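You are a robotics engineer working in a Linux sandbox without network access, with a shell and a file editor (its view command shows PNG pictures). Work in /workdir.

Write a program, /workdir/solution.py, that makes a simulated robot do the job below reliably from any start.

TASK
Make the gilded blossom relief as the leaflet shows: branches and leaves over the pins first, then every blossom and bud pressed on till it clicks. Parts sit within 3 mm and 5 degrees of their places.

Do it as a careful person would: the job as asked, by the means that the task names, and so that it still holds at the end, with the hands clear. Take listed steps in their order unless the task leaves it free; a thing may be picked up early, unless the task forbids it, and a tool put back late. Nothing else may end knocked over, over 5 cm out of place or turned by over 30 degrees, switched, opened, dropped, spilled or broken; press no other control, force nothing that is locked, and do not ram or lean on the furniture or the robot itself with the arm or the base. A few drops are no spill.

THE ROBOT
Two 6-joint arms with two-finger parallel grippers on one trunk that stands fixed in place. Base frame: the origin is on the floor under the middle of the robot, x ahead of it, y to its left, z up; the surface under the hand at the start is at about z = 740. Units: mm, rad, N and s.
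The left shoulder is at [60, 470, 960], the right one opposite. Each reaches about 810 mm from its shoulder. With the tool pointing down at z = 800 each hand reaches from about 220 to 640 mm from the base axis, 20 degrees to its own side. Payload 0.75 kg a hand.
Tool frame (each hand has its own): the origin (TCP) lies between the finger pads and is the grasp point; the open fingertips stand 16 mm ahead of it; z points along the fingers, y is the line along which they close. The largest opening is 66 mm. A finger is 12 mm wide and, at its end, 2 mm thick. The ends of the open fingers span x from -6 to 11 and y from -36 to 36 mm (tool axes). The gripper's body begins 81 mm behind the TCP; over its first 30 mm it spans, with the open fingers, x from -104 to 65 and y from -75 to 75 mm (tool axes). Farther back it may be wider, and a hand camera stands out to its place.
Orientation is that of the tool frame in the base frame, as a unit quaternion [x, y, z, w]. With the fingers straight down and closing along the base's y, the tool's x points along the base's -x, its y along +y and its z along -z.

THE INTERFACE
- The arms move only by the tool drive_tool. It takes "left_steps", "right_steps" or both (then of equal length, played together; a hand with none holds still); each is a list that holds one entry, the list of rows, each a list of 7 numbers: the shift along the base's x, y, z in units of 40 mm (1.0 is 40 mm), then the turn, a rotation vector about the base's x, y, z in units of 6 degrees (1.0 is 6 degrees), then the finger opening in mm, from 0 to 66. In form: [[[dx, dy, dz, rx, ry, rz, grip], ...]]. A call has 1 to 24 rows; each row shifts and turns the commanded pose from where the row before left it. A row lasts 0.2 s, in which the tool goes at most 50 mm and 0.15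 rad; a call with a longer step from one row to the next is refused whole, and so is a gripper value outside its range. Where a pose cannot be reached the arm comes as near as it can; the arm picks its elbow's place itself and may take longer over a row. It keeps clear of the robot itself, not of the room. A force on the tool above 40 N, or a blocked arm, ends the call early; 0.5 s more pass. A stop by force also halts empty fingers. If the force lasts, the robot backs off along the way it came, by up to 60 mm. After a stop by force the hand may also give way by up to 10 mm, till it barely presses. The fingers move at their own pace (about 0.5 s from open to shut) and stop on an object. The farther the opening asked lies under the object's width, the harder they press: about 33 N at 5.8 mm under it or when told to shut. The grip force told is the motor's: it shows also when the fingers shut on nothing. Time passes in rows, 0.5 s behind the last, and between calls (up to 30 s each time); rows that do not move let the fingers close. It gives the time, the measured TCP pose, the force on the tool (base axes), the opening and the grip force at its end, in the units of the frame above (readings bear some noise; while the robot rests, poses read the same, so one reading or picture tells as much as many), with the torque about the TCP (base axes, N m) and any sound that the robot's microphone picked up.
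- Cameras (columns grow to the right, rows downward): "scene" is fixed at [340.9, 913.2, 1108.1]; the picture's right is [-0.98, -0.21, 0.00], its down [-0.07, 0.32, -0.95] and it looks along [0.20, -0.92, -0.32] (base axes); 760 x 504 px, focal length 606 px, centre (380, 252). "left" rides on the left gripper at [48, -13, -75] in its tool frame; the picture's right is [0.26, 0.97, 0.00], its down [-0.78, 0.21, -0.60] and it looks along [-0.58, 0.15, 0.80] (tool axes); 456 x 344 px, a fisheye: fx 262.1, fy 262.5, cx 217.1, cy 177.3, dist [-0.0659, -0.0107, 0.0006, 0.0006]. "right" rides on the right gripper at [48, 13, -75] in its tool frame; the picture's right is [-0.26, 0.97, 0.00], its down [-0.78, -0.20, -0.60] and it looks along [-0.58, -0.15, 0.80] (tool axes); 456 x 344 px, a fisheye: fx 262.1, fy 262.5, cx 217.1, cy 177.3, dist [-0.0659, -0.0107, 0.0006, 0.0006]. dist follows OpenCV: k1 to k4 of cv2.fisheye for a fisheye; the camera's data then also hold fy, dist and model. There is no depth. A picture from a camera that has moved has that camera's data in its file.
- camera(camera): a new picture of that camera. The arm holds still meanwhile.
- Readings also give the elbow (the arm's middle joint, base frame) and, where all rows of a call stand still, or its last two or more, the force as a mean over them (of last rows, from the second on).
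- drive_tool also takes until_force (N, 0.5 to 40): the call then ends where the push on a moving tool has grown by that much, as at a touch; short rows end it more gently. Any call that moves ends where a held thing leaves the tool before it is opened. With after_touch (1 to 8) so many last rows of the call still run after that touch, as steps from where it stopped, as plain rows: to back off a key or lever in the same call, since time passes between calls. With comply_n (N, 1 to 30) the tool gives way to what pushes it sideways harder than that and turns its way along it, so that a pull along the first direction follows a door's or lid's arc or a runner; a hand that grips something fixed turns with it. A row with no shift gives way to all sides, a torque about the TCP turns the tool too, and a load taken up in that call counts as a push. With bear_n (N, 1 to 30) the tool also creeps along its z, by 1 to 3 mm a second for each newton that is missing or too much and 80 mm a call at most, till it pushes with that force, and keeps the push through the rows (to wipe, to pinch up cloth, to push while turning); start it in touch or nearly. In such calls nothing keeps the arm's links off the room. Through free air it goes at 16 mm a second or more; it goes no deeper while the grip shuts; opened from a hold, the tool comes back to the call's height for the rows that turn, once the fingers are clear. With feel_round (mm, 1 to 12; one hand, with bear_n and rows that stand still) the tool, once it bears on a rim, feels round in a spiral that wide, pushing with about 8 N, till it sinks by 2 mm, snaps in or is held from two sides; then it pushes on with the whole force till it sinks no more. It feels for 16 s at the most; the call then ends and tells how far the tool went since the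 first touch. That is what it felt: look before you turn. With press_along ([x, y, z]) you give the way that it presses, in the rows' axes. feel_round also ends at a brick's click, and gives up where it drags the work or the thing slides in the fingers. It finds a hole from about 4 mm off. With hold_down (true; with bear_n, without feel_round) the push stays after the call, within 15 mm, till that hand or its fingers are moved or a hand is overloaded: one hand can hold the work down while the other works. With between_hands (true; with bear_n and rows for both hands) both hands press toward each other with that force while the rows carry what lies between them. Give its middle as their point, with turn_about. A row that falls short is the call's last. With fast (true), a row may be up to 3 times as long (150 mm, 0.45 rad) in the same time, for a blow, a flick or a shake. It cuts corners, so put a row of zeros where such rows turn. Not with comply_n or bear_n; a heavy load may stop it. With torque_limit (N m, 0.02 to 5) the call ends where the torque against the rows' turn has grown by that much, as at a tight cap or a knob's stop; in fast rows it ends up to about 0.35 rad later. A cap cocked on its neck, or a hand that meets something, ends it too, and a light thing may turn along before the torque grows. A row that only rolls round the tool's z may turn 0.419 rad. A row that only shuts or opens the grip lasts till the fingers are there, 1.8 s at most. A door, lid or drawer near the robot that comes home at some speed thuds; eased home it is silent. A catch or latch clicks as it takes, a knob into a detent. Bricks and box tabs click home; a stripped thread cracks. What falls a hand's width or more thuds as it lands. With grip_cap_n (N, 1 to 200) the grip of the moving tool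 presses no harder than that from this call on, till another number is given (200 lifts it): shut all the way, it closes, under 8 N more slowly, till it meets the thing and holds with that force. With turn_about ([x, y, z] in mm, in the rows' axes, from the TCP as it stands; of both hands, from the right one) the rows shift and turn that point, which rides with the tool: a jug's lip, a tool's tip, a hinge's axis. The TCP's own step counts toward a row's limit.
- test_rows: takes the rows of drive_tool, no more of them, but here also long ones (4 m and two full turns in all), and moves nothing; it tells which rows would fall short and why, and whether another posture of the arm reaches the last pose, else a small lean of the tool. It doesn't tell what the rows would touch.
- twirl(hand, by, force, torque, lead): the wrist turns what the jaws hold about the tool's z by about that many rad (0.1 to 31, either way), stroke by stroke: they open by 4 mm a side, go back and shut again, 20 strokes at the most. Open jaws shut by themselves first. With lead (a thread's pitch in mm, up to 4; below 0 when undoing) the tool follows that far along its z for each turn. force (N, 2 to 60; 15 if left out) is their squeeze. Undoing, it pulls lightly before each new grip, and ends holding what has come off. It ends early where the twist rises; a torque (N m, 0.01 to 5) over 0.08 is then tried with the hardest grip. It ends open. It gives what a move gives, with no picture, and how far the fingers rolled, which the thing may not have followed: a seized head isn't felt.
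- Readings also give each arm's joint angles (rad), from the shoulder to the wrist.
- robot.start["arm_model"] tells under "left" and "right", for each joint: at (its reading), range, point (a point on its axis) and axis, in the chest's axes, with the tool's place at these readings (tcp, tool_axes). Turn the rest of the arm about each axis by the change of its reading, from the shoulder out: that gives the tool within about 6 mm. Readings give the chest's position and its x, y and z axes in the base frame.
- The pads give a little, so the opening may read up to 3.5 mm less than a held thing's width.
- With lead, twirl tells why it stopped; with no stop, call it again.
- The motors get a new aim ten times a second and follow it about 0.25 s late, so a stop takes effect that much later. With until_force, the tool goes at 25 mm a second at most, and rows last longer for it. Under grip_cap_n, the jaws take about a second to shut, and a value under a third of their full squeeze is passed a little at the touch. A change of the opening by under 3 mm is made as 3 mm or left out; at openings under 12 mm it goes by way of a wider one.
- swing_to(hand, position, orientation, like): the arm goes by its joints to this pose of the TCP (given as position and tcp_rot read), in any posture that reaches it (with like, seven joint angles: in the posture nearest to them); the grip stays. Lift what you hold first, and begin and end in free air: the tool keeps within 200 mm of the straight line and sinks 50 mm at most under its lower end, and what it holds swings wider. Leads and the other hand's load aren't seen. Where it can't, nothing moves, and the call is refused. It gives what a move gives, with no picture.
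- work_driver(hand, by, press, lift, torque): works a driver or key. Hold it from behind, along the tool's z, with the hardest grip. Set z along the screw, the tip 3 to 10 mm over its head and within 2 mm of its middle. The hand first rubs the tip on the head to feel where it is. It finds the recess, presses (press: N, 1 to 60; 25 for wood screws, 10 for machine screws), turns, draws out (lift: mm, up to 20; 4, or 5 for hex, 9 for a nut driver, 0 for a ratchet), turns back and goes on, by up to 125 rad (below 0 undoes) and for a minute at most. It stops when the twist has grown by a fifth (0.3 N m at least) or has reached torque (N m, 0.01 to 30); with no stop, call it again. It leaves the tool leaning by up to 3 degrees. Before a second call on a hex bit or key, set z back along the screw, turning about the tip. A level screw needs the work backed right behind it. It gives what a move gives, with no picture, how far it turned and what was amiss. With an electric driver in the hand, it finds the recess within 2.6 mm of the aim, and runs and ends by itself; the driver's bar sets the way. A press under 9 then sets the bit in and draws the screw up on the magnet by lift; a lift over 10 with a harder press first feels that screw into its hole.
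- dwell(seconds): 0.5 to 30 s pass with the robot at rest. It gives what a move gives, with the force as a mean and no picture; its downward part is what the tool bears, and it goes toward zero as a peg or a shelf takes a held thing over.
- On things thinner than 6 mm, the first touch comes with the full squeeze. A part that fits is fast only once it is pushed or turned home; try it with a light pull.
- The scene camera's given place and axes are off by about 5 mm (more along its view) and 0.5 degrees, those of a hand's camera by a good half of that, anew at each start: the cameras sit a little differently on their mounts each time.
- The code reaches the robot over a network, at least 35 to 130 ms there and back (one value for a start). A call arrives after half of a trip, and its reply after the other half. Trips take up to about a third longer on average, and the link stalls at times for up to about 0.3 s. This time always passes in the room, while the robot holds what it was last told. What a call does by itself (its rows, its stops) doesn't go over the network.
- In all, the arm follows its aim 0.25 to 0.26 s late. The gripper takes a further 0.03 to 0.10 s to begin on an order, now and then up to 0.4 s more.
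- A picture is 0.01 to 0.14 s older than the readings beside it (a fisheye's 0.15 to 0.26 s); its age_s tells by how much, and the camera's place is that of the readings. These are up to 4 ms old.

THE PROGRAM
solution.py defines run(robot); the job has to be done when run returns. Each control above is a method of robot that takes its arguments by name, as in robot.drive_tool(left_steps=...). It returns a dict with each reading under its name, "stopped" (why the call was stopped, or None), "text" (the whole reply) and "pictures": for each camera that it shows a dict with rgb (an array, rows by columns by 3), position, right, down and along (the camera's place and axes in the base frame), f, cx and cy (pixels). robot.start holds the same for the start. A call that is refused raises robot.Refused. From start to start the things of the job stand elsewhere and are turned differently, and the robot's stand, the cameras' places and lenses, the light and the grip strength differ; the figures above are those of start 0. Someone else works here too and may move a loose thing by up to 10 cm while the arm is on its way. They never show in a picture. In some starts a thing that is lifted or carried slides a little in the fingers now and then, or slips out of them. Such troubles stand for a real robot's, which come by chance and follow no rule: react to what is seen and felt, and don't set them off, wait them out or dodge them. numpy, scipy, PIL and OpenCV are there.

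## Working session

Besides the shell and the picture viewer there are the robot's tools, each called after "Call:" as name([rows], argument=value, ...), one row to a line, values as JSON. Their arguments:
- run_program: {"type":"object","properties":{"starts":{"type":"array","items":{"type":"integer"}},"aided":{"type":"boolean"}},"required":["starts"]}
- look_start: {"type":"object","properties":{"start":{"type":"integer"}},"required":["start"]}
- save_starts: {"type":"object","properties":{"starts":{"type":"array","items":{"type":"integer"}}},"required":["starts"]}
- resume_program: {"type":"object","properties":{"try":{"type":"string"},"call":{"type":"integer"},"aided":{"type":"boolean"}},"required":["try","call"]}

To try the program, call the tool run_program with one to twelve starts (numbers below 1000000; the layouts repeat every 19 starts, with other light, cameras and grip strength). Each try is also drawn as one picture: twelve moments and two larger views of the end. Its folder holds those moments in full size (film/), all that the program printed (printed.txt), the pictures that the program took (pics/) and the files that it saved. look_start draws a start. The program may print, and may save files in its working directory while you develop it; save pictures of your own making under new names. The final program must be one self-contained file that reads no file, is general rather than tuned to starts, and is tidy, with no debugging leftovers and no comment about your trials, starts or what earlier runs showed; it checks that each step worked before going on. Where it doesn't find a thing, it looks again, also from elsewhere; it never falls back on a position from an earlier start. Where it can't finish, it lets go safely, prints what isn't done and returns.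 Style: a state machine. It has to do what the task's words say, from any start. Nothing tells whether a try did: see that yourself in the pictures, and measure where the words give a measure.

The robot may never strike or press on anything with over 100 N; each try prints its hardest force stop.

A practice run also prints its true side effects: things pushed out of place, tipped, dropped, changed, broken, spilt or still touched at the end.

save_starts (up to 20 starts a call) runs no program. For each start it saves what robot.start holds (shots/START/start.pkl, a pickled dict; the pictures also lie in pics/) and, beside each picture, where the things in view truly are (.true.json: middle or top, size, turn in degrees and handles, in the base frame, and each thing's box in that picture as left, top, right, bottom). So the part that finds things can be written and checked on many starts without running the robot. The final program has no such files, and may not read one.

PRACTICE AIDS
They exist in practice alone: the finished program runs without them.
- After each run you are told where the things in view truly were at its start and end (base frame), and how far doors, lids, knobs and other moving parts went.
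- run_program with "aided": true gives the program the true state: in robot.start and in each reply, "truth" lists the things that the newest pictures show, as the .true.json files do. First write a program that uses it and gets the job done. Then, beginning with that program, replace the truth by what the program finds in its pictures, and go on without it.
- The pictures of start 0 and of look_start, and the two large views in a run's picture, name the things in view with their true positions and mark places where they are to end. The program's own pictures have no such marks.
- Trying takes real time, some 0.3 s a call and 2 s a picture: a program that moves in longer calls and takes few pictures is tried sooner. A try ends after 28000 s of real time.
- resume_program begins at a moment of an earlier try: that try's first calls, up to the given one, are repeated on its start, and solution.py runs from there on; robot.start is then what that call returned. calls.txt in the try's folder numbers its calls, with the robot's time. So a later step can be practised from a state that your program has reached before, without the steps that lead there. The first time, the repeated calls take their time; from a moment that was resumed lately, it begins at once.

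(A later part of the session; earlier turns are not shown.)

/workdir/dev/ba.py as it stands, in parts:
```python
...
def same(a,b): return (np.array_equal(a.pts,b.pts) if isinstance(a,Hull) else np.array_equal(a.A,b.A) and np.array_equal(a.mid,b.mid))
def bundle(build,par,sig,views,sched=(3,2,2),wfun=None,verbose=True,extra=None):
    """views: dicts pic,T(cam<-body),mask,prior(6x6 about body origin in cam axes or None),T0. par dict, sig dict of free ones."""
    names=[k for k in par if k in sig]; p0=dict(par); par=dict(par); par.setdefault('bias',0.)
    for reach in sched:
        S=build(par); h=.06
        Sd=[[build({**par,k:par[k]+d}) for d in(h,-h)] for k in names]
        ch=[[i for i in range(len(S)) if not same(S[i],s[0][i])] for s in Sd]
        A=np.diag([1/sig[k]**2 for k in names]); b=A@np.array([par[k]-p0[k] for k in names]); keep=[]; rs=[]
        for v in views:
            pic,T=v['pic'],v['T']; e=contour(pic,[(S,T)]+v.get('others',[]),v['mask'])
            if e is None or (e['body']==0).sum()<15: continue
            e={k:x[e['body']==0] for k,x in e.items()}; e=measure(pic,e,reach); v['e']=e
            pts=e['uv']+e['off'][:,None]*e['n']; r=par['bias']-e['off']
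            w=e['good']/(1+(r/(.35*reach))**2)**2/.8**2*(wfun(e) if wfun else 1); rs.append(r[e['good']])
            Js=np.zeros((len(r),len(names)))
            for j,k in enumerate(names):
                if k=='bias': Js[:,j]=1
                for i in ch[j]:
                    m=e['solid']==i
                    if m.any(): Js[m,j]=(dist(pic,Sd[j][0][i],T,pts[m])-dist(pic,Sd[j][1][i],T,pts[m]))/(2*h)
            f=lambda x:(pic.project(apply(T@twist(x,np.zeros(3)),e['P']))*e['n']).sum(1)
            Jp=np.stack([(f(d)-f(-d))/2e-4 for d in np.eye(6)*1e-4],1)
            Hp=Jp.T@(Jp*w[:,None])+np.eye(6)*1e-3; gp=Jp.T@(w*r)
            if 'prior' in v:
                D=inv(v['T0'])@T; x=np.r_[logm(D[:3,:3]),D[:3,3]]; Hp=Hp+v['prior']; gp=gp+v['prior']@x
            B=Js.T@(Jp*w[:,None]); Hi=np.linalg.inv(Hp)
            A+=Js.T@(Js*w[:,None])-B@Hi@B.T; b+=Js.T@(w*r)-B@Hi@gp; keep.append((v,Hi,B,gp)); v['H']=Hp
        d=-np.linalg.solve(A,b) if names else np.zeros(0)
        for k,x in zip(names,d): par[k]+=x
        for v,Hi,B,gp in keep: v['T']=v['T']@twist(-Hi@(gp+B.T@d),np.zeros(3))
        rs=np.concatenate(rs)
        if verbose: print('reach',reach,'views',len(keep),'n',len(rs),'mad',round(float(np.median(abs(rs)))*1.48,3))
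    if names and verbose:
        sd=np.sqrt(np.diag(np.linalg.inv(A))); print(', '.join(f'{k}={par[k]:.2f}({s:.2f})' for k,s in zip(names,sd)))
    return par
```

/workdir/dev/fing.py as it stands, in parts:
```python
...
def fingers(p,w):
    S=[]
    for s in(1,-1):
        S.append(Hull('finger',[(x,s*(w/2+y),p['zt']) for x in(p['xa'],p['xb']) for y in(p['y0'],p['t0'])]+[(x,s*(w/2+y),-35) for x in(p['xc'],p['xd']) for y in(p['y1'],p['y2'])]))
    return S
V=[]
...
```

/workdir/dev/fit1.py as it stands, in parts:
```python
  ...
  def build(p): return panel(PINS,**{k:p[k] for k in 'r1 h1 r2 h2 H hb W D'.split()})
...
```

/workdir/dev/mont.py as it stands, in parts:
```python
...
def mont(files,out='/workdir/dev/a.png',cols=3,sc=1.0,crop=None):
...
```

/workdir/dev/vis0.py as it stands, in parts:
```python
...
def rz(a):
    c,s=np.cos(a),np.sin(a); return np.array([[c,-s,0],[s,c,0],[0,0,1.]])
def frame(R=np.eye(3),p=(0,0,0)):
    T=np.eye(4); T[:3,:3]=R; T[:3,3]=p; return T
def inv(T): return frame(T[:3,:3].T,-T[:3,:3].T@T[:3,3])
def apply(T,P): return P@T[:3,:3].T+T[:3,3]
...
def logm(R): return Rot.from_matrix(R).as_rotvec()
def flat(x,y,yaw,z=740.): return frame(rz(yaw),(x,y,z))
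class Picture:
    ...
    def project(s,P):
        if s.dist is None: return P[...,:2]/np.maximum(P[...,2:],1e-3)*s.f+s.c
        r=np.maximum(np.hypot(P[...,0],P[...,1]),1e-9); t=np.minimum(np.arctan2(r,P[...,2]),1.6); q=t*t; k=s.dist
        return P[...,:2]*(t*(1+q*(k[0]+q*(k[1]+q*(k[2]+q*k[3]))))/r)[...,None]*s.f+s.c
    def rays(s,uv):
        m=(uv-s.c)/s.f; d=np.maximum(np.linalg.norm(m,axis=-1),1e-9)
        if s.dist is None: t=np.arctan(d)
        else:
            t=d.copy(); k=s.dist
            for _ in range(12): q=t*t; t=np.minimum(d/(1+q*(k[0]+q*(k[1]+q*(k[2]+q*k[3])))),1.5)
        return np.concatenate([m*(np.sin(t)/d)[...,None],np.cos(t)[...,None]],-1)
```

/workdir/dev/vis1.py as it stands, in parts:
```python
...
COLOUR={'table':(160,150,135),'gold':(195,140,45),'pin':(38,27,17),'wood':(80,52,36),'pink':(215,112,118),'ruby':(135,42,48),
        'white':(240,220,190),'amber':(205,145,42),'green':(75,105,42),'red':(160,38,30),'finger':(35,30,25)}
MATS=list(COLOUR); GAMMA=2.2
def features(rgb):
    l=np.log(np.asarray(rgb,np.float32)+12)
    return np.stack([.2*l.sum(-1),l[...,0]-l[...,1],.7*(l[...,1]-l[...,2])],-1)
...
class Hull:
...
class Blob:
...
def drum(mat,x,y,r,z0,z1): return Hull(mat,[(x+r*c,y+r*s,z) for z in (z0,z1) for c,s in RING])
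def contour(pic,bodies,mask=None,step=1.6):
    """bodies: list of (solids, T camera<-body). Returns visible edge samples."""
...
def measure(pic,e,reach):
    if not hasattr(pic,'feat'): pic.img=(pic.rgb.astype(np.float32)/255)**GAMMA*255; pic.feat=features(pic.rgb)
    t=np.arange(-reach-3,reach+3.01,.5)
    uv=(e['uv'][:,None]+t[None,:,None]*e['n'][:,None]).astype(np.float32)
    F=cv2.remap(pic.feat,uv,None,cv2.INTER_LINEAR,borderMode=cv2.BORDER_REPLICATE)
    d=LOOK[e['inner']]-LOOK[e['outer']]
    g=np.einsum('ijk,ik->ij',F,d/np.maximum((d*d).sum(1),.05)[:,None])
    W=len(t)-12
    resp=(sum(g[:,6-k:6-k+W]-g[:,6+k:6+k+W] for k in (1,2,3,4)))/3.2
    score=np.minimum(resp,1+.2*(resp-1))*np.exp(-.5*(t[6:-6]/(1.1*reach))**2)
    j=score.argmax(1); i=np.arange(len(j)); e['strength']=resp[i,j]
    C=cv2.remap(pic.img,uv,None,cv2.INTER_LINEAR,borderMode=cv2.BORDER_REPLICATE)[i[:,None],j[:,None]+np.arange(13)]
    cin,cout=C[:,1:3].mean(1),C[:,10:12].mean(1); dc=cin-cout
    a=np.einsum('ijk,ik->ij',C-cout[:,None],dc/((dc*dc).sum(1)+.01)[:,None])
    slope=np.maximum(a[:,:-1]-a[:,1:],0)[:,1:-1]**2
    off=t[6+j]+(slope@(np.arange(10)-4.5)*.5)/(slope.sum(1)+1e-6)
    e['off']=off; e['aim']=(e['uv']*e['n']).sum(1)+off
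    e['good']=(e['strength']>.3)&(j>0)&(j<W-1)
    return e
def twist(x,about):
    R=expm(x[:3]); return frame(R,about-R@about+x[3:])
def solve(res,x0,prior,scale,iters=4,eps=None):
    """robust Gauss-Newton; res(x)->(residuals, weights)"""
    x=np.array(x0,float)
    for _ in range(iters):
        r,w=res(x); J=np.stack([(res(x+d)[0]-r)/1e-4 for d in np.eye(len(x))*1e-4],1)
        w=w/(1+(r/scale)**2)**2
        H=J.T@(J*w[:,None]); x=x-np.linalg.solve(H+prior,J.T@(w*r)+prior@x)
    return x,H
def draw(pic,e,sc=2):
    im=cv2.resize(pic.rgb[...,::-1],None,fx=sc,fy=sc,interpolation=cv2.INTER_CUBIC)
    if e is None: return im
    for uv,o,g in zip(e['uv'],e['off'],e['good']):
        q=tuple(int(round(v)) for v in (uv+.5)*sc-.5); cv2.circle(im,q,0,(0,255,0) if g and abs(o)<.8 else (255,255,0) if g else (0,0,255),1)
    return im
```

View /workdir/dev/a.png

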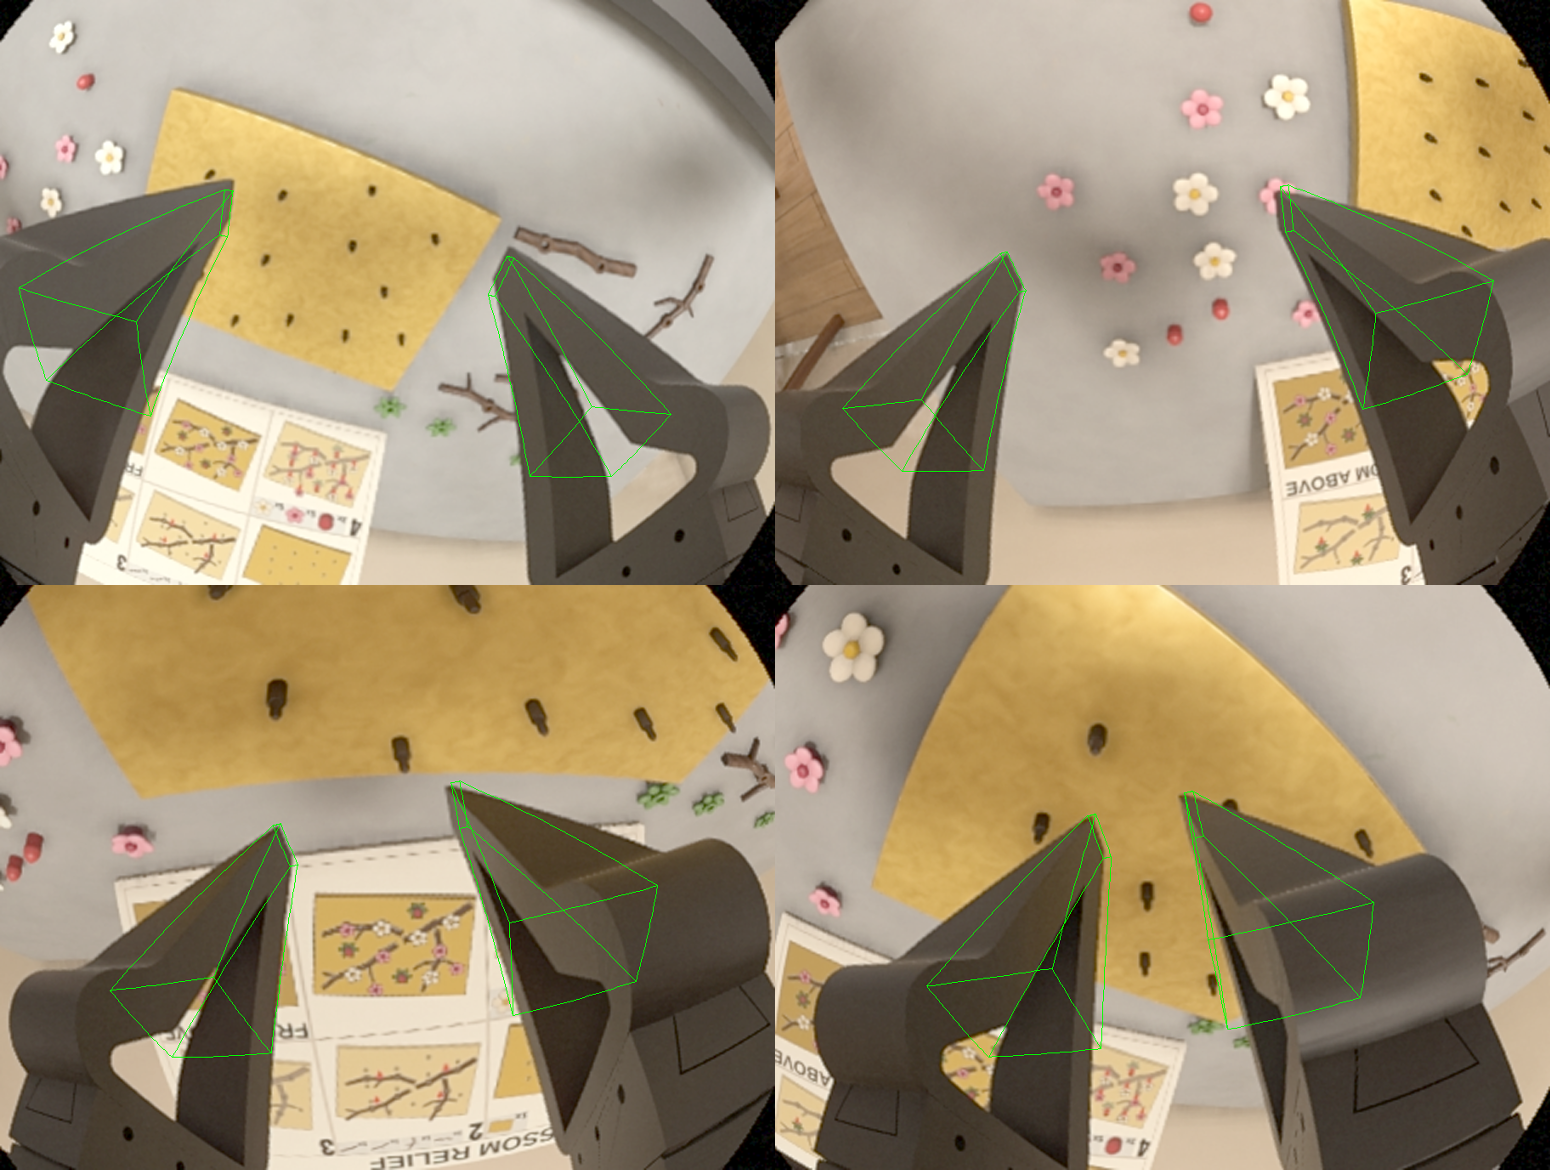

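```bash
cd /workdir/dev; python3 - <<'E'
s=open('ba.py').read()
s=s.replace("""        S=build(par); h=.06
        Sd=[[build({**par,k:par[k]+d}) for d in(h,-h)] for k in names]
        ch=[[i for i in range(len(S)) if not same(S[i],s[0][i])] for s in Sd]
""","""        h=.06; cache={}
        def get(arg):
            if arg not in cache:
                b_=build if arg is None else (lambda p:build(p,arg))
                S=b_(par); Sd=[[b_({**par,k:par[k]+d}) for d in(h,-h)] for k in names]
                cache[arg]=S,Sd,[[i for i in range(len(S)) if not same(S[i],s[0][i])] for s in Sd]
            return cache[arg]
""").replace("            pic,T=v['pic'],v['T'];","            S,Sd,ch=get(v.get('w')); pic,T=v['pic'],v['T'];")
open('ba.py','w').write(s)
E
cat > fing2.py <<'E'
from fing import *
for d in D:
    if d['width']<60: p=Picture(d['d']); V.append(dict(pic=p,T=inv(p.told)@d['tool'],w=d['width'],mask=None,h=d['h']))
for v in V: v['T0']=v['T'].copy(); v['prior']=np.diag([1/.005**2]*3+[1/2.5**2]*3)
par=dict(zt=16,xa=-6,xb=6,y0=0,t0=2,xc=-10,xd=10,y1=0,y2=22)
sig=dict(zt=1,xa=1,xb=1,y0=1,t0=1,xc=5,xd=5,y1=2,y2=5)
par=bundle(fingers,par,sig,V,sched=(14,10,8,5,3,2,2),wfun=lambda e:(e['P'][:,2]>-22)*1.)
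for v in V[:12]+V[38:]:
    E=v['T']@inv(v['T0']); print(v['h'],v['w'],np.degrees(logm(E[:3,:3])),(inv(v['T0'])@v['T'])[:3,3])
mont([draw(V[i]['pic'],V[i]['e'],3) for i in (8,9,40,41)],cols=2,sc=.6)
E
python3 fing2.py | head -34
```

```text
reach 14 views 58 n 15582 mad 7.495
reach 10 views 58 n 16694 mad 2.624
reach 8 views 58 n 18163 mad 0.939
reach 5 views 58 n 18024 mad 0.382
reach 3 views 58 n 18003 mad 0.295
reach 2 views 58 n 18285 mad 0.225
reach 2 views 58 n 18530 mad 0.185
zt=12.75(0.17), xa=-2.33(0.12), xb=7.62(0.11), y0=-0.55(0.06), t0=1.30(0.09), xc=-19.03(0.16), xd=16.95(0.10), y1=4.02(0.07), y2=22.62(0.19)
left 65.9 [-0.19 -0.34  0.37] [ 4.67 -0.2   1.12]
right 65.9 [ 0.04 -0.06 -0.03] [-1.75 -1.75  6.23]
left 65.9 [ 0.24 -0.03 -0.17] [ 0.6  -0.23  8.78]
right 65.9 [0.23 0.03 0.16] [2.97 4.06 1.79]
left 66.0 [0.18 0.04 0.03] [ 2.5  -1.17  4.55]
right 66.0 [ 0.02 -0.06 -0.15] [ 4.16  1.91 -0.24]
left 66.1 [ 0.01  0.01 -0.05] [-0.07 -1.76 -0.27]
right 66.1 [-0.12  0.07 -0.11] [-1.47  0.9   5.1 ]
left 66.0 [ 0.16 -0.18 -0.07] [ 1.07 -0.27  3.49]
right 66.0 [ 0.09 -0.07  0.24] [-2.74 -1.11  4.2 ]
left 66.0 [ 0.27 -0.14 -0.12] [ 6.11 -1.32 -0.15]
right 66.0 [0.04 0.01 0.12] [-1.92  3.16  6.05]
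right 40.1 [0.01 0.02 0.2 ] [-2.42 -1.21  3.82]
right 20.6 [0.07 0.03 0.06] [-0.6  -0.92  0.25]
right 40.1 [ 0.07 -0.07  0.17] [-2.1  -1.07  4.09]
right 20.6 [-0.01  0.14  0.04] [-0.73 -0.51  0.39]
right 39.8 [ 0.02 -0.02  0.18] [-1.74 -1.47  3.42]
left 40.1 [ 0.05 -0.08  0.03] [ 1.55 -0.3   2.62]
left 20.4 [ 0.07 -0.18 -0.1 ] [ 2.43 -0.71  0.26]
left 39.8 [ 0.12 -0.15 -0.02] [ 1.91 -0.72  2.21]
left 20.2 [ 0.05 -0.12 -0.16] [ 3.16 -0.94 -0.41]
left 40.1 [ 0.14 -0.13 -0.05] [ 1.87 -0.5   2.9 ]
right 40.0 [0.05 0.07 0.1 ] [ 5.8   3.19 -2.  ]
right 20.0 [-0.    0.14  0.25] [ 3.71  2.58 -6.78]
right 39.8 [-0.02  0.1   0.16] [1.29 1.09 2.77]
right 20.0 [-0.02  0.12  0.18] [-0.52  0.61 -0.02]
```

View /workdir/dev/a.png

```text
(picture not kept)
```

```bash
cd /workdir/dev; python3 - <<'E'
s=open('ba.py').read()
old=s[s.index("            Hp=Jp.T@(Jp*w[:,None])+np.eye(6)*1e-3"):s.index("        rs=np.concatenate(rs)")]
new='''            g=groups.setdefault(v.get('group',id(v)),dict(v=[],H=np.eye(6)*1e-3,g=np.zeros(6),B=0))
            if 'prior' in v and not g['v']:
                D=inv(v['T0'])@T; x=np.r_[logm(D[:3,:3]),D[:3,3]]; g['H']=g['H']+v['prior']; g['g']=g['g']+v['prior']@x
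            g['v'].append(v); g['H']=g['H']+Jp.T@(Jp*w[:,None]); g['g']=g['g']+Jp.T@(w*r); g['B']=g['B']+Js.T@(Jp*w[:,None])
            A+=Js.T@(Js*w[:,None]); b+=Js.T@(w*r); v['H']=g['H']; keep.append(v)
        for g in groups.values():
            g['Hi']=np.linalg.inv(g['H']); A-=g['B']@g['Hi']@g['B'].T; b-=g['B']@g['Hi']@g['g']
        d=-np.linalg.solve(A,b) if names else np.zeros(0)
        for k,x in zip(names,d): par[k]+=x
        for g in groups.values():
            for v in g['v']: v['T']=v['T']@twist(-g['Hi']@(g['g']+g['B'].T@d),np.zeros(3))
'''
s=s.replace(old,new).replace("keep=[]; rs=[]","keep=[]; rs=[]; groups={}")
open('ba.py','w').write(s)
E
cat > fing2.py <<'E'
from fing import *
M={h:np.mean([v['T'] for v in V if v['h']==h],0) for h in('left','right')}
print({h:inv(M[h])[:3].round(4).tolist() for h in M}, np.std([inv(v['T'])[:3,3] for v in V if v['h']=='left'],0))
for i,v in enumerate(V): v['group']=(f'005_start{i//2}',v['h']); v['T']=M[v['h']].copy()
for i,d in enumerate(D):
    if d['width']<60 or i%9==0: p=Picture(d['d']); V.append(dict(pic=p,T=M[d['h']].copy(),w=d['width'],mask=None,h=d['h'],group=(d['run'],d['h'])))
L=pickle.load(open('../runs/004_start0/log.pkl','rb'))
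for l in L:
    if l[0]=='pic' and l[1]=='right' and 5<l[2]['right_width']<60: V.append(dict(pic=Picture(l[3]['pictures']['right']),T=M['right'].copy(),w=l[2]['right_width'],mask=None,h='right',group=('005_start0','right')))
for v in V: v['T0']=v['T'].copy(); v['prior']=np.diag([1/.005**2]*3+[1/2.5**2]*3)
par=dict(zt=16,xa=-5,xb=6,y0=0,t0=1.5,xc=-17,xd=15,y1=4,y2=23,k=0,kz=0,kx=0)
sig=dict(zt=2,xa=2,xb=2,y0=1,t0=1,xc=5,xd=5,y1=2,y2=5,k=1,kz=3,kx=3)
def build(p,w):
    S=fingers(p,w*(1+p['k']/66))
    return [Hull('finger',s.pts+[p['kx']*(1-w/66),0,p['kz']*(1-w/66)]) for s in S]
for free in (('k','kz','kx'),()):
  par.update(k=0,kz=0,kx=0)
  par=bundle(build,par,{k:v for k,v in sig.items() if k in free or k[0]!='k'},V,sched=(14,10,8,5,3,3,2,2,2,2),wfun=lambda e:(e['P'][:,2]>-22)*1.)
  X=np.array([(inv(v['T0'])@v['T'])[:3,3] for v in V[:38]]); print('mean',X.mean(0),X.std(0),X[[8,9,12,13]])
  for w in (66,40,30,20): print(w,np.median(abs(np.concatenate([v['e']['off'][v['e']['good']&(v['e']['P'][:,2]>-22)] for v in V if abs(v['w']-w)<2])))*1.48)
E
python3 fing2.py | grep -v '^reach [1-9][0-9] \|^reach [3-9]'
```

```text
{'left': [[0.2563, -0.776, -0.5764, 48.1232], [0.9666, 0.2055, 0.1532, -12.8065], [-0.0005, -0.5964, 0.8027, -73.7817]], 'right': [[-0.2562, -0.7757, -0.5767, 48.3647], [0.9666, -0.2057, -0.1529, 12.7839], [-0.0, -0.5966, 0.8025, -74.2498]]} [0.15 0.19 0.22]
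reach 2 views 69 n 24827 mad 0.168
reach 2 views 69 n 24801 mad 0.16
reach 2 views 69 n 24833 mad 0.159
reach 2 views 69 n 24941 mad 0.16
zt=14.76(0.18), xa=-1.24(0.11), xb=8.49(0.10), y0=-0.04(0.02), t0=1.85(0.06), xc=-19.21(0.17), xd=18.33(0.09), y1=4.94(0.04), y2=23.56(0.15), k=-2.22(0.15), kz=0.38(0.14), kx=-0.19(0.06)
mean [ 1.22 -0.35 -0.38] [2.17 1.83 2.4 ] [[ 0.74 -0.65 -0.38]
 [-2.06 -0.8   0.69]
 [ 0.47 -0.76 -0.06]
 [ 4.5   3.35 -3.08]]
66 0.13079784548641993
40 0.18782333039292148
30 0.16112006193716844
20 0.21968574731412088
reach 2 views 69 n 26015 mad 0.153
reach 2 views 69 n 26204 mad 0.154
reach 2 views 69 n 26348 mad 0.153
reach 2 views 69 n 26466 mad 0.153
zt=16.95(0.14), xa=-1.13(0.10), xb=8.93(0.09), y0=-0.11(0.02), t0=1.85(0.06), xc=-19.76(0.13), xd=19.20(0.09), y1=5.04(0.04), y2=24.51(0.14)
mean [-0.41 -0.33  0.21] [2.38 1.76 2.68] [[-0.99 -0.27  0.34]
 [-3.89 -1.22  1.46]
 [-1.26 -0.39  0.66]
 [ 3.34  2.99  0.82]]
66 0.1274155500505302
40 0.16793097489849493
30 0.15769143592544815
20 0.1921345799793971
```

```bash
cd /workdir/dev
cat > parts.py <<'E'
import pickle,sys
from vis1 import *; from mont import mont; from ba import *
np.set_printoptions(precision=2,suppress=True,linewidth=160)
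def fingers(w):
    S=[]
    for s in(1,-1):
        S.append(Hull('finger',[(x,s*(w/2+y),16.9) for x in(-1.1,8.9) for y in(-.1,1.85)]+[(x,s*(w/2+y),-35) for x in(-19.8,19.2) for y in(5.05,24.5)]))
        S.append(Hull('finger',[(x,s*(w/2+y),z) for x in(-21,21) for y,z in((4.6,-30),(23,-30),(33,-35),(37,-44),(37,-64),(7,-64))]))
    return S
D=pickle.load(open('data0.pkl','rb'))
for d in D:
    p=d['pic']=Picture(d['d']); contour(p,[(fingers(d['width']),inv(p.told)@d['tool'])]); d['mask']=cv2.dilate((p.label==10).astype('u1'),np.ones((41,41)))>0
def ry(a): c,s=np.cos(a),np.sin(a); return np.array([[c,0,s],[0,1,0],[-s,0,c]])
def blossom(mat,cm,p):
    S=[Blob(mat,rz(k*2*np.pi/5)@[p['r0'],0,p['z0']],rz(k*2*np.pi/5)@ry(-p['phi']/10)@np.diag([p['a'],p['b'],p['c']])) for k in range(5)]
    return S+[Blob(cm,(0,0,p['zc']),np.diag([p['rc'],p['rc'],p['hc']])),drum('pin',0,0,p['rh'],0,p['hh'])]
def leaf(p):
    S=[Blob('green',rz(k*np.pi/3)@[p['r0'],0,p['z0']],rz(k*np.pi/3)@ry(-p['phi']/10)@np.diag([p['a'],p['b'],p['c']])) for k in range(6)]
    return S+[drum('green',0,0,p['rh'],0,p['hh'])]
def bud(p): return [drum('red',0,0,p['rh'],0,p['hh']),Blob('red',(0,0,p['zc']),np.diag([p['rc'],p['rc'],p['hc']]))]
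def views(name,off=(0,0),far=230,truth=None):
    V=[]
    for d in D:
        for t in (truth[d['run']] if truth else d['truth']):
            if t['name']!=name: continue
            T=inv(d['cam'])@flat(*t['centre'][:2],np.radians(t['yaw']))@frame(p=(-off[0],-off[1],0)); c=apply(T,np.array([*off,0.]))
            uv=d['pic'].project(c)
            if np.linalg.norm(c)<far and 20<uv[0]<436 and 15<uv[1]<300 and c[2]>0 and ('branch' in name or not d['mask'][int(uv[1]*2),int(uv[0]*2)]):
                V.append(dict(pic=d['pic'],T=T,T0=T.copy(),mask=d['mask'],prior=np.diag([1/.004**2]*2+[1/.05**2]+[1/5**2]*2+[1/1.2**2])))
    return V
def show(V,out,n=12,size=60,c=(0,0,8)):
    o=[]
    for v in sorted([v for v in V if 'e' in v],key=lambda v:np.linalg.norm(apply(v['T'],np.array(c,float))))[:n]:
        u=v['pic'].project(apply(v['T'],np.array(c,float))).astype(int); k=int(np.ceil(200/size))
        im=cv2.copyMakeBorder(draw(v['pic'],v['e'],k),*[size*k]*4,0); o.append(im[max(0,u[1]*k):max(0,u[1]*k)+2*size*k,u[0]*k:u[0]*k+2*size*k])
    return o
if __name__=='__main__':
    o=[]
    for name,mat,cm,par,off in (('white blossom','white','amber',dict(r0=10.3,z0=10.5,phi=2,a=7,b=6,c=2,zc=11.5,rc=3.8,hc=2.5,rh=6,hh=8),(1,0)),
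                            ('pink blossom','pink','ruby',dict(r0=9,z0=10.5,phi=2,a=6,b=5.2,c=2,zc=11.5,rc=3.8,hc=2.5,rh=6,hh=8),(1,0))):
        V=views(name); f=lambda p:blossom(mat,cm,p)
        bundle(f,par,{},V,sched=(10,6,4),verbose=False)
        par=bundle(f,par,{k:1.5 for k in par},V,sched=(4,3,3,2,2,2)); o+=show(V,None,4,50)
        print('offsets',np.mean([(inv(v['T0'])@v['T'])[:3,3] for v in V],0),np.degrees(np.median([logm((inv(v['T0'])@v['T'])[:3,:3]) for v in V],0)))
    V=views('leaf rosette',far=260); par=dict(r0=12,z0=4.5,phi=0,a=6.5,b=4.2,c=3.5,rh=7.5,hh=8.5)
    bundle(leaf,par,{},V,sched=(10,6,4),verbose=False)
    par=bundle(leaf,par,{k:1.5 for k in par},V,sched=(4,3,3,2,2,2)); o+=show(V,None,4,50)
    print('offsets',np.mean([(inv(v['T0'])@v['T'])[:3,3] for v in V],0),np.degrees(np.median([logm((inv(v['T0'])@v['T'])[:3,:3]) for v in V],0)))
    mont(o,cols=4)
E
python3 parts.py | grep -v '^reach [3-9]'
```

```text
reach 2 views 30 n 3425 mad 0.195
reach 2 views 30 n 3436 mad 0.194
reach 2 views 30 n 3441 mad 0.193
r0=10.59(0.04), z0=10.91(0.21), phi=2.05(0.07), a=7.10(0.05), b=6.66(0.03), c=1.70(0.10), zc=11.28(0.26), rc=4.64(0.04), hc=3.68(0.27), rh=7.96(0.37), hh=7.99(1.50)
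offsets [-0.56  0.1  -0.  ] [ 0.   -0.   -0.16]
reach 2 views 21 n 2007 mad 0.227
reach 2 views 21 n 1964 mad 0.21
reach 2 views 21 n 1951 mad 0.207
r0=9.30(0.05), z0=11.25(0.19), phi=1.94(0.13), a=5.74(0.05), b=5.54(0.03), c=1.66(0.10), zc=12.12(0.24), rc=4.56(0.04), hc=3.13(0.27), rh=7.23(0.22), hh=8.10(1.12)
offsets [ 0.38  0.5  -0.03] [0.   0.   0.22]
reach 2 views 29 n 2165 mad 0.514
reach 2 views 29 n 2176 mad 0.471
reach 2 views 29 n 2186 mad 0.45
r0=12.90(0.12), z0=4.74(0.19), phi=1.19(0.20), a=6.55(0.13), b=4.69(0.04), c=3.72(0.08), rh=8.27(0.19), hh=8.77(0.32)
offsets [ 1.89 -0.86 -0.02] [-0.    0.   -0.23]
```

View /workdir/dev/a.png

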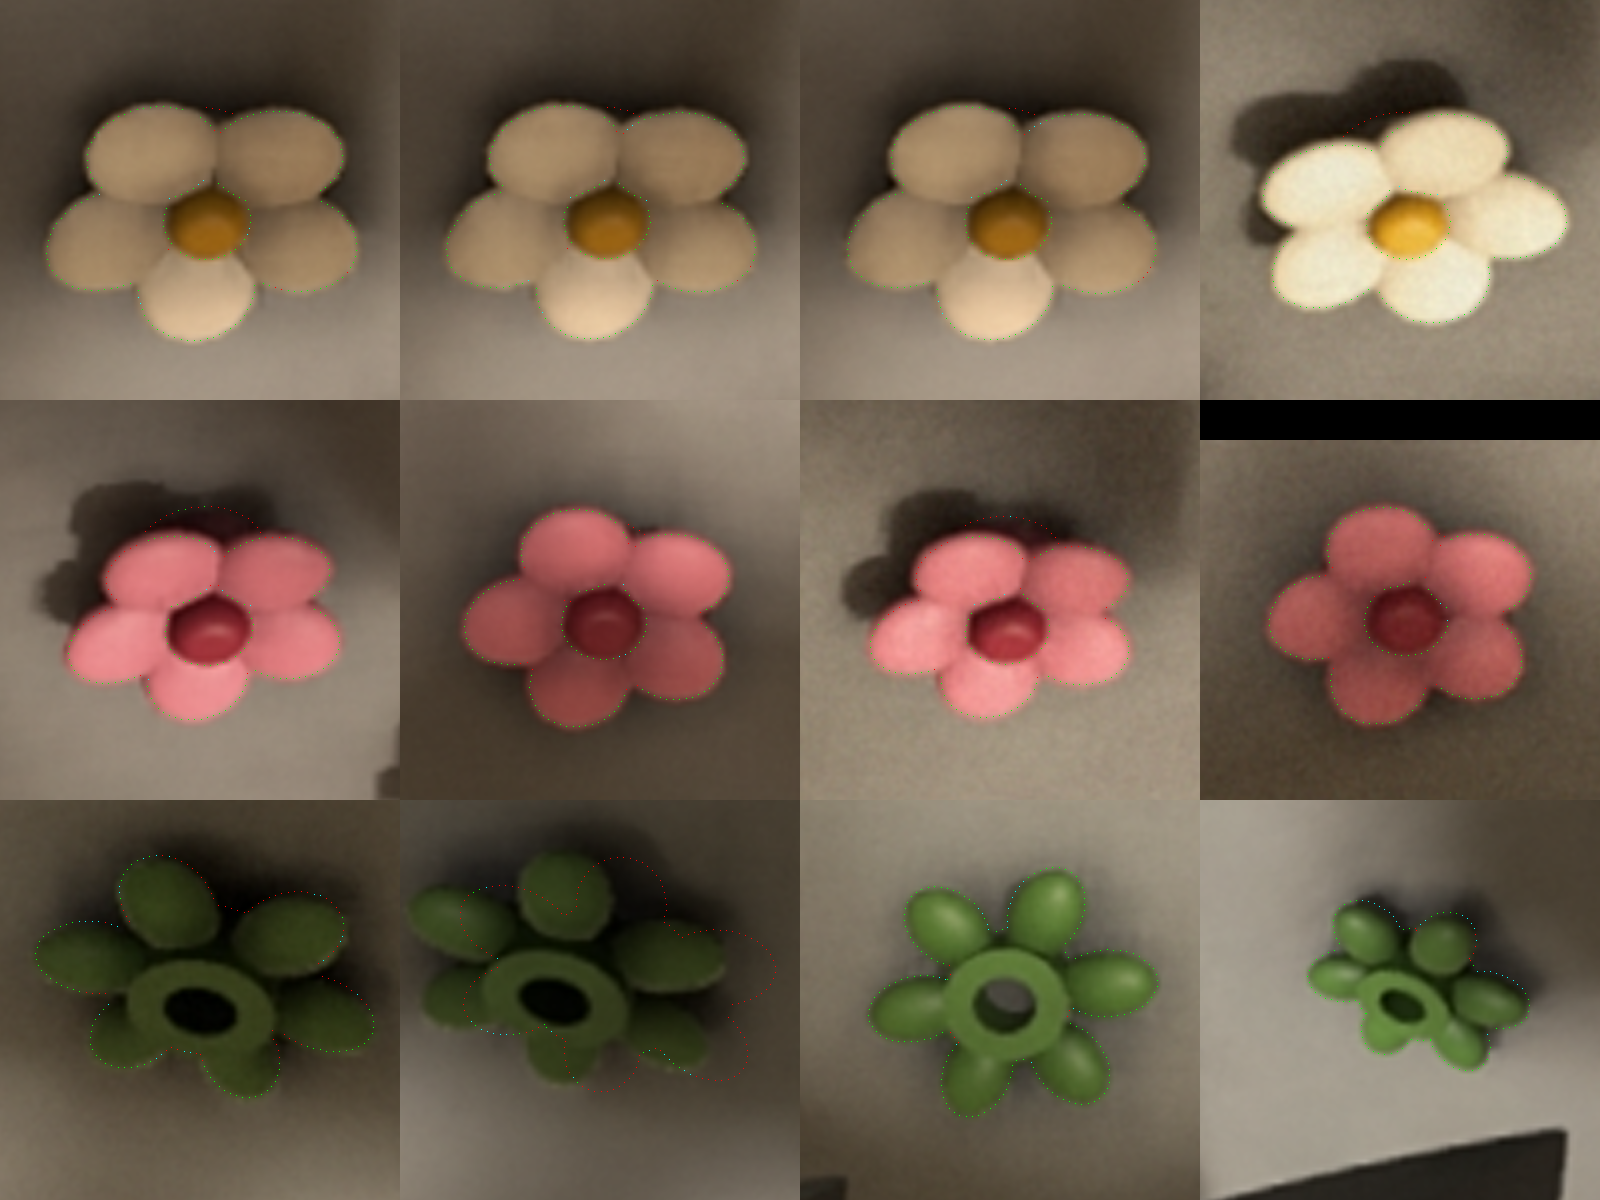

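```bash
cd /workdir/dev; python3 - <<'E'
s=open('vis1.py').read()
s=s.replace("'green':(75,105,42)","'green':(120,160,75)")
s=s.replace("""    a=np.einsum('ijk,ik->ij',C-cout[:,None],dc/((dc*dc).sum(1)+.01)[:,None])
""","""    d=dc-LAM*cout*((dc*cout).sum(1)/((cout*cout).sum(1)+1e-6))[:,None]
    a=np.einsum('ijk,ik->ij',C-cout[:,None],d/((dc*d).sum(1)+1e-4)[:,None])
""").replace("GAMMA=2.2","GAMMA=2.2; LAM=.9")
open('vis1.py','w').write(s)
s=open('parts.py').read()
s=s.replace("return S+[drum('green',0,0,p['rh'],0,p['hh'])]","return S+[drum('green',0,0,p['rh'],0,p['hh']),drum('pin',0,0,p['ri'],p['hh'],p['hh']+.02)]").replace("rh=7.5,hh=8.5)","rh=8,hh=8.5,ri=4.1)")
open('parts.py','w').write(s)
E
cat > parts2.py <<'E'
from parts import *
import vis1
BR={'thick branch':dict(off=(-80,-60.5),holes=[(-105,-70),(-45,-35)],lines=[[(-140,-97,16,8.5),(-105,-70,14,8.5),(-72.5,-59,14,8.5),(-45,-35,13,8.5),(-18,-21,13,8.5)]]),
 'long branch':dict(off=(66,39),holes=[(20,8),(75,50)],lines=[[(-7,-12,13,8.5),(20,8,12,8.5),(47,35,11,8.5),(75,50,10,8.5),(109,65,9,8),(134,93,7,7)],[(47,35,6,6),(45,58,5,5),(38,76,4,4)],[(109,65,6,6),(138,58,4,4)]]),
 'forked branch':dict(off=(-78.5,25.5),holes=[(-88,-5),(-75,55)],lines=[[(-77,-44,13,8.5),(-88,-5,12,8.5),(-88,26,11,8.5),(-75,55,10,8.5),(-61,96,8,8)],[(-88,26,6,6),(-58,30,5,5),(-40,45,4,4)],[(-88,26,6,6),(-101,26,5,5),(-115,32,4,4)]]),
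 'bent branch':dict(off=(59,-44.5),holes=[(25,-55),(90,-50)],lines=[[(-14,-35,13,8.5),(25,-55,12,8.5),(59,-47,11,8.5),(90,-50,9,8.5),(139,-31,7,7)],[(59,-47,6,6),(74,-21,4,4)]])}
def limb(a,b,wall):
    a,b=np.array(a),np.array(b); d=(b-a)[:2]/np.linalg.norm((b-a)[:2]); n=np.array([-d[1],d[0]])
    prof=[(-1,0),(1,0)]+[(np.cos(t),wall+(1-wall)*np.sin(t)) for t in np.linspace(0,np.pi,11)]
    return Hull('wood',[(*(v[:2]+n*s*v[2]/2),z*v[3]) for v in(a,b) for s,z in prof])
def branch(B,p):
    S=[]
    for i,l in enumerate(B['lines']):
        vs=[[p[f'{k}{i}{j}'] for k in 'xywh'] for j in range(len(l))]
        S+=[limb(a,b,p['wall']/10) for a,b in zip(vs,vs[1:])]
    for x,y in B['holes']: S+=[drum('wood',x,y,p['rh'],0,p['hh']),drum('pin',x,y,p['ri'],p['hh'],p['hh']+.02)]
    return S
if __name__=='__main__':
  for lam in (0,.9):
    vis1.LAM=lam; print('LAM',lam)
    V=views('leaf rosette',far=260); par=dict(r0=12.9,z0=4.5,phi=1,a=6.5,b=4.6,c=3.6,rh=8,hh=8.5,ri=4.1)
    bundle(leaf,par,{},V,sched=(20,10,6,4),verbose=False)
    par=bundle(leaf,par,{k:1.5 for k in par},V,sched=(4,3,3,2)); o=show(V,None,4,50)
    V=[]
    for d in D:
        f=features(cv2.GaussianBlur(d['pic'].rgb,(0,0),1)); m=((f[...,1]>.85)).astype('u1'); n,l,st,ce=cv2.connectedComponentsWithStats(m)
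        for i in range(1,n):
            r=d['cam'][:3,:3]@d['pic'].rays(ce[i]); t=(750-d['cam'][2,3])/r[2]; P=d['cam'][:3,3]+r*t
            if 0<t<230 and st[i,4]*(t/262)**2>115 and st[i,4]*(t/262)**2<260 and not d['mask'][int(ce[i,1]*2),int(ce[i,0]*2)]:
                T=inv(d['cam'])@flat(P[0],P[1],0); V.append(dict(pic=d['pic'],T=T,T0=T.copy(),mask=d['mask'],prior=np.diag([1/.004**2]*3+[1/5**2]*2+[1/1.**2])))
    par=dict(rh=6,hh=9,zc=11,rc=6.5,hc=7); bundle(bud,par,{},V,sched=(6,4),verbose=False)
    par=bundle(bud,par,{k:2 for k in par},V,sched=(4,3,3,2)); o+=show(V,None,4,25)
  mont(o,cols=4)
  o=[]
  for name,B in BR.items():
    par=dict(wall=3,rh=9,hh=8.5,ri=4.1); sig=dict(wall=2,rh=1,hh=.3,ri=.5)
    for i,l in enumerate(B['lines']):
        for j,v in enumerate(l):
            for k,x in zip('xywh',v):
                par[f'{k}{i}{j}']=x
                if k in 'wh' or v[:2] not in B['holes']: sig[f'{k}{i}{j}']=1 if k=='h' else 2
    V=views(name,B['off'],260); f=lambda p:branch(B,p)
    for v in V:
        c=np.array([*B['off'],0.]); v['prior']=np.diag([1/.004**2]*2+[1/.05**2]+[1/8**2]*2+[1/1.2**2])
    bundle(f,par,{},V,sched=(16,10,6,4),verbose=False)
    par=bundle(f,par,sig,V,sched=(5,4,3,3,2),verbose=False)
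    print(name,len(V),{k:round(float(par[k]),2) for k in('wall','rh','hh','ri')},[[tuple(round(float(par[f'{k}{i}{j}']),1) for k in 'xywh') for j in range(len(l))] for i,l in enumerate(B['lines'])],np.median(abs(np.concatenate([v['e']['off'][v['e']['good']] for v in V if 'e' in v])))*1.48)
    o+=show(V,None,2,100,(*B['off'],4))
  mont(o,cols=4,out='/workdir/dev/b.png')
E
python3 parts2.py | grep -v '^reach [3-9]'
```

```text
LAM 0
reach 2 views 29 n 3098 mad 0.401
r0=13.24(0.10), z0=5.02(0.13), phi=0.66(0.15), a=6.28(0.11), b=4.62(0.04), c=3.07(0.07), rh=8.22(0.09), hh=8.84(0.14), ri=4.23(0.03)
reach 2 views 6 n 386 mad 0.2
rh=7.56(0.07), hh=11.15(1.15), zc=10.00(0.26), rc=8.03(0.06), hc=9.14(0.32)
LAM 0.9
reach 2 views 29 n 3040 mad 0.297
r0=12.87(0.09), z0=5.30(0.12), phi=0.81(0.10), a=6.43(0.10), b=4.47(0.03), c=2.26(0.07), rh=8.38(0.09), hh=8.66(0.13), ri=4.20(0.03)
reach 2 views 6 n 391 mad 0.22
rh=7.66(0.07), hh=11.05(0.74), zc=9.98(0.28), rc=8.02(0.06), hc=9.11(0.35)
thick branch 11 {'wall': 3.21, 'rh': 8.86, 'hh': 8.7, 'ri': 4.15} [[(-141.8, -99.9, 15.4, 9.3), (-105.0, -70.0, 14.6, 9.1), (-73.1, -57.9, 14.1, 9.4), (-45.0, -35.0, 13.3, 9.4), (-18.2, -19.9, 13.0, 9.0)]] 0.2071459442237306
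long branch 21 {'wall': 5.1, 'rh': 8.97, 'hh': 8.75, 'ri': 4.15} [[(-6.3, -12.2, 12.9, 8.9), (20.0, 8.0, 12.1, 8.8), (44.6, 34.2, 11.0, 9.4), (75.0, 50.0, 10.5, 8.0), (105.8, 64.2, 9.2, 9.1), (133.2, 92.4, 8.1, 8.8)], [(44.6, 33.6, 7.8, 6.2), (42.1, 56.0, 5.9, 6.3), (34.3, 75.5, 4.2, 6.3)], [(108.0, 63.7, 7.5, 7.0), (135.9, 56.2, 4.5, 4.7)]] 0.24989000741732745
forked branch 20 {'wall': 5.18, 'rh': 8.84, 'hh': 8.82, 'ri': 4.17} [[(-77.9, -44.1, 12.6, 8.9), (-88.0, -5.0, 11.8, 8.4), (-87.8, 26.1, 10.3, 9.3), (-75.0, 55.0, 9.4, 8.9), (-62.0, 96.2, 8.1, 9.0)], [(-86.9, 26.1, 7.1, 7.7), (-60.0, 30.2, 6.0, 5.3), (-40.0, 46.4, 4.6, 1.9)], [(-88.7, 26.0, 7.4, 6.4), (-102.1, 26.1, 5.9, 6.1), (-116.1, 32.1, 4.0, 6.2)]] 0.17377220360831333
bent branch 18 {'wall': 4.55, 'rh': 8.88, 'hh': 8.76, 'ri': 4.2} [[(-14.3, -35.8, 12.9, 8.7), (25.0, -55.0, 12.0, 8.4), (58.2, -46.9, 10.8, 9.1), (90.0, -50.0, 9.5, 8.3), (136.1, -29.8, 8.7, 8.7)], [(58.8, -45.4, 7.5, 6.2), (72.1, -20.9, 4.3, 6.1)]] 0.20769571742053525
```

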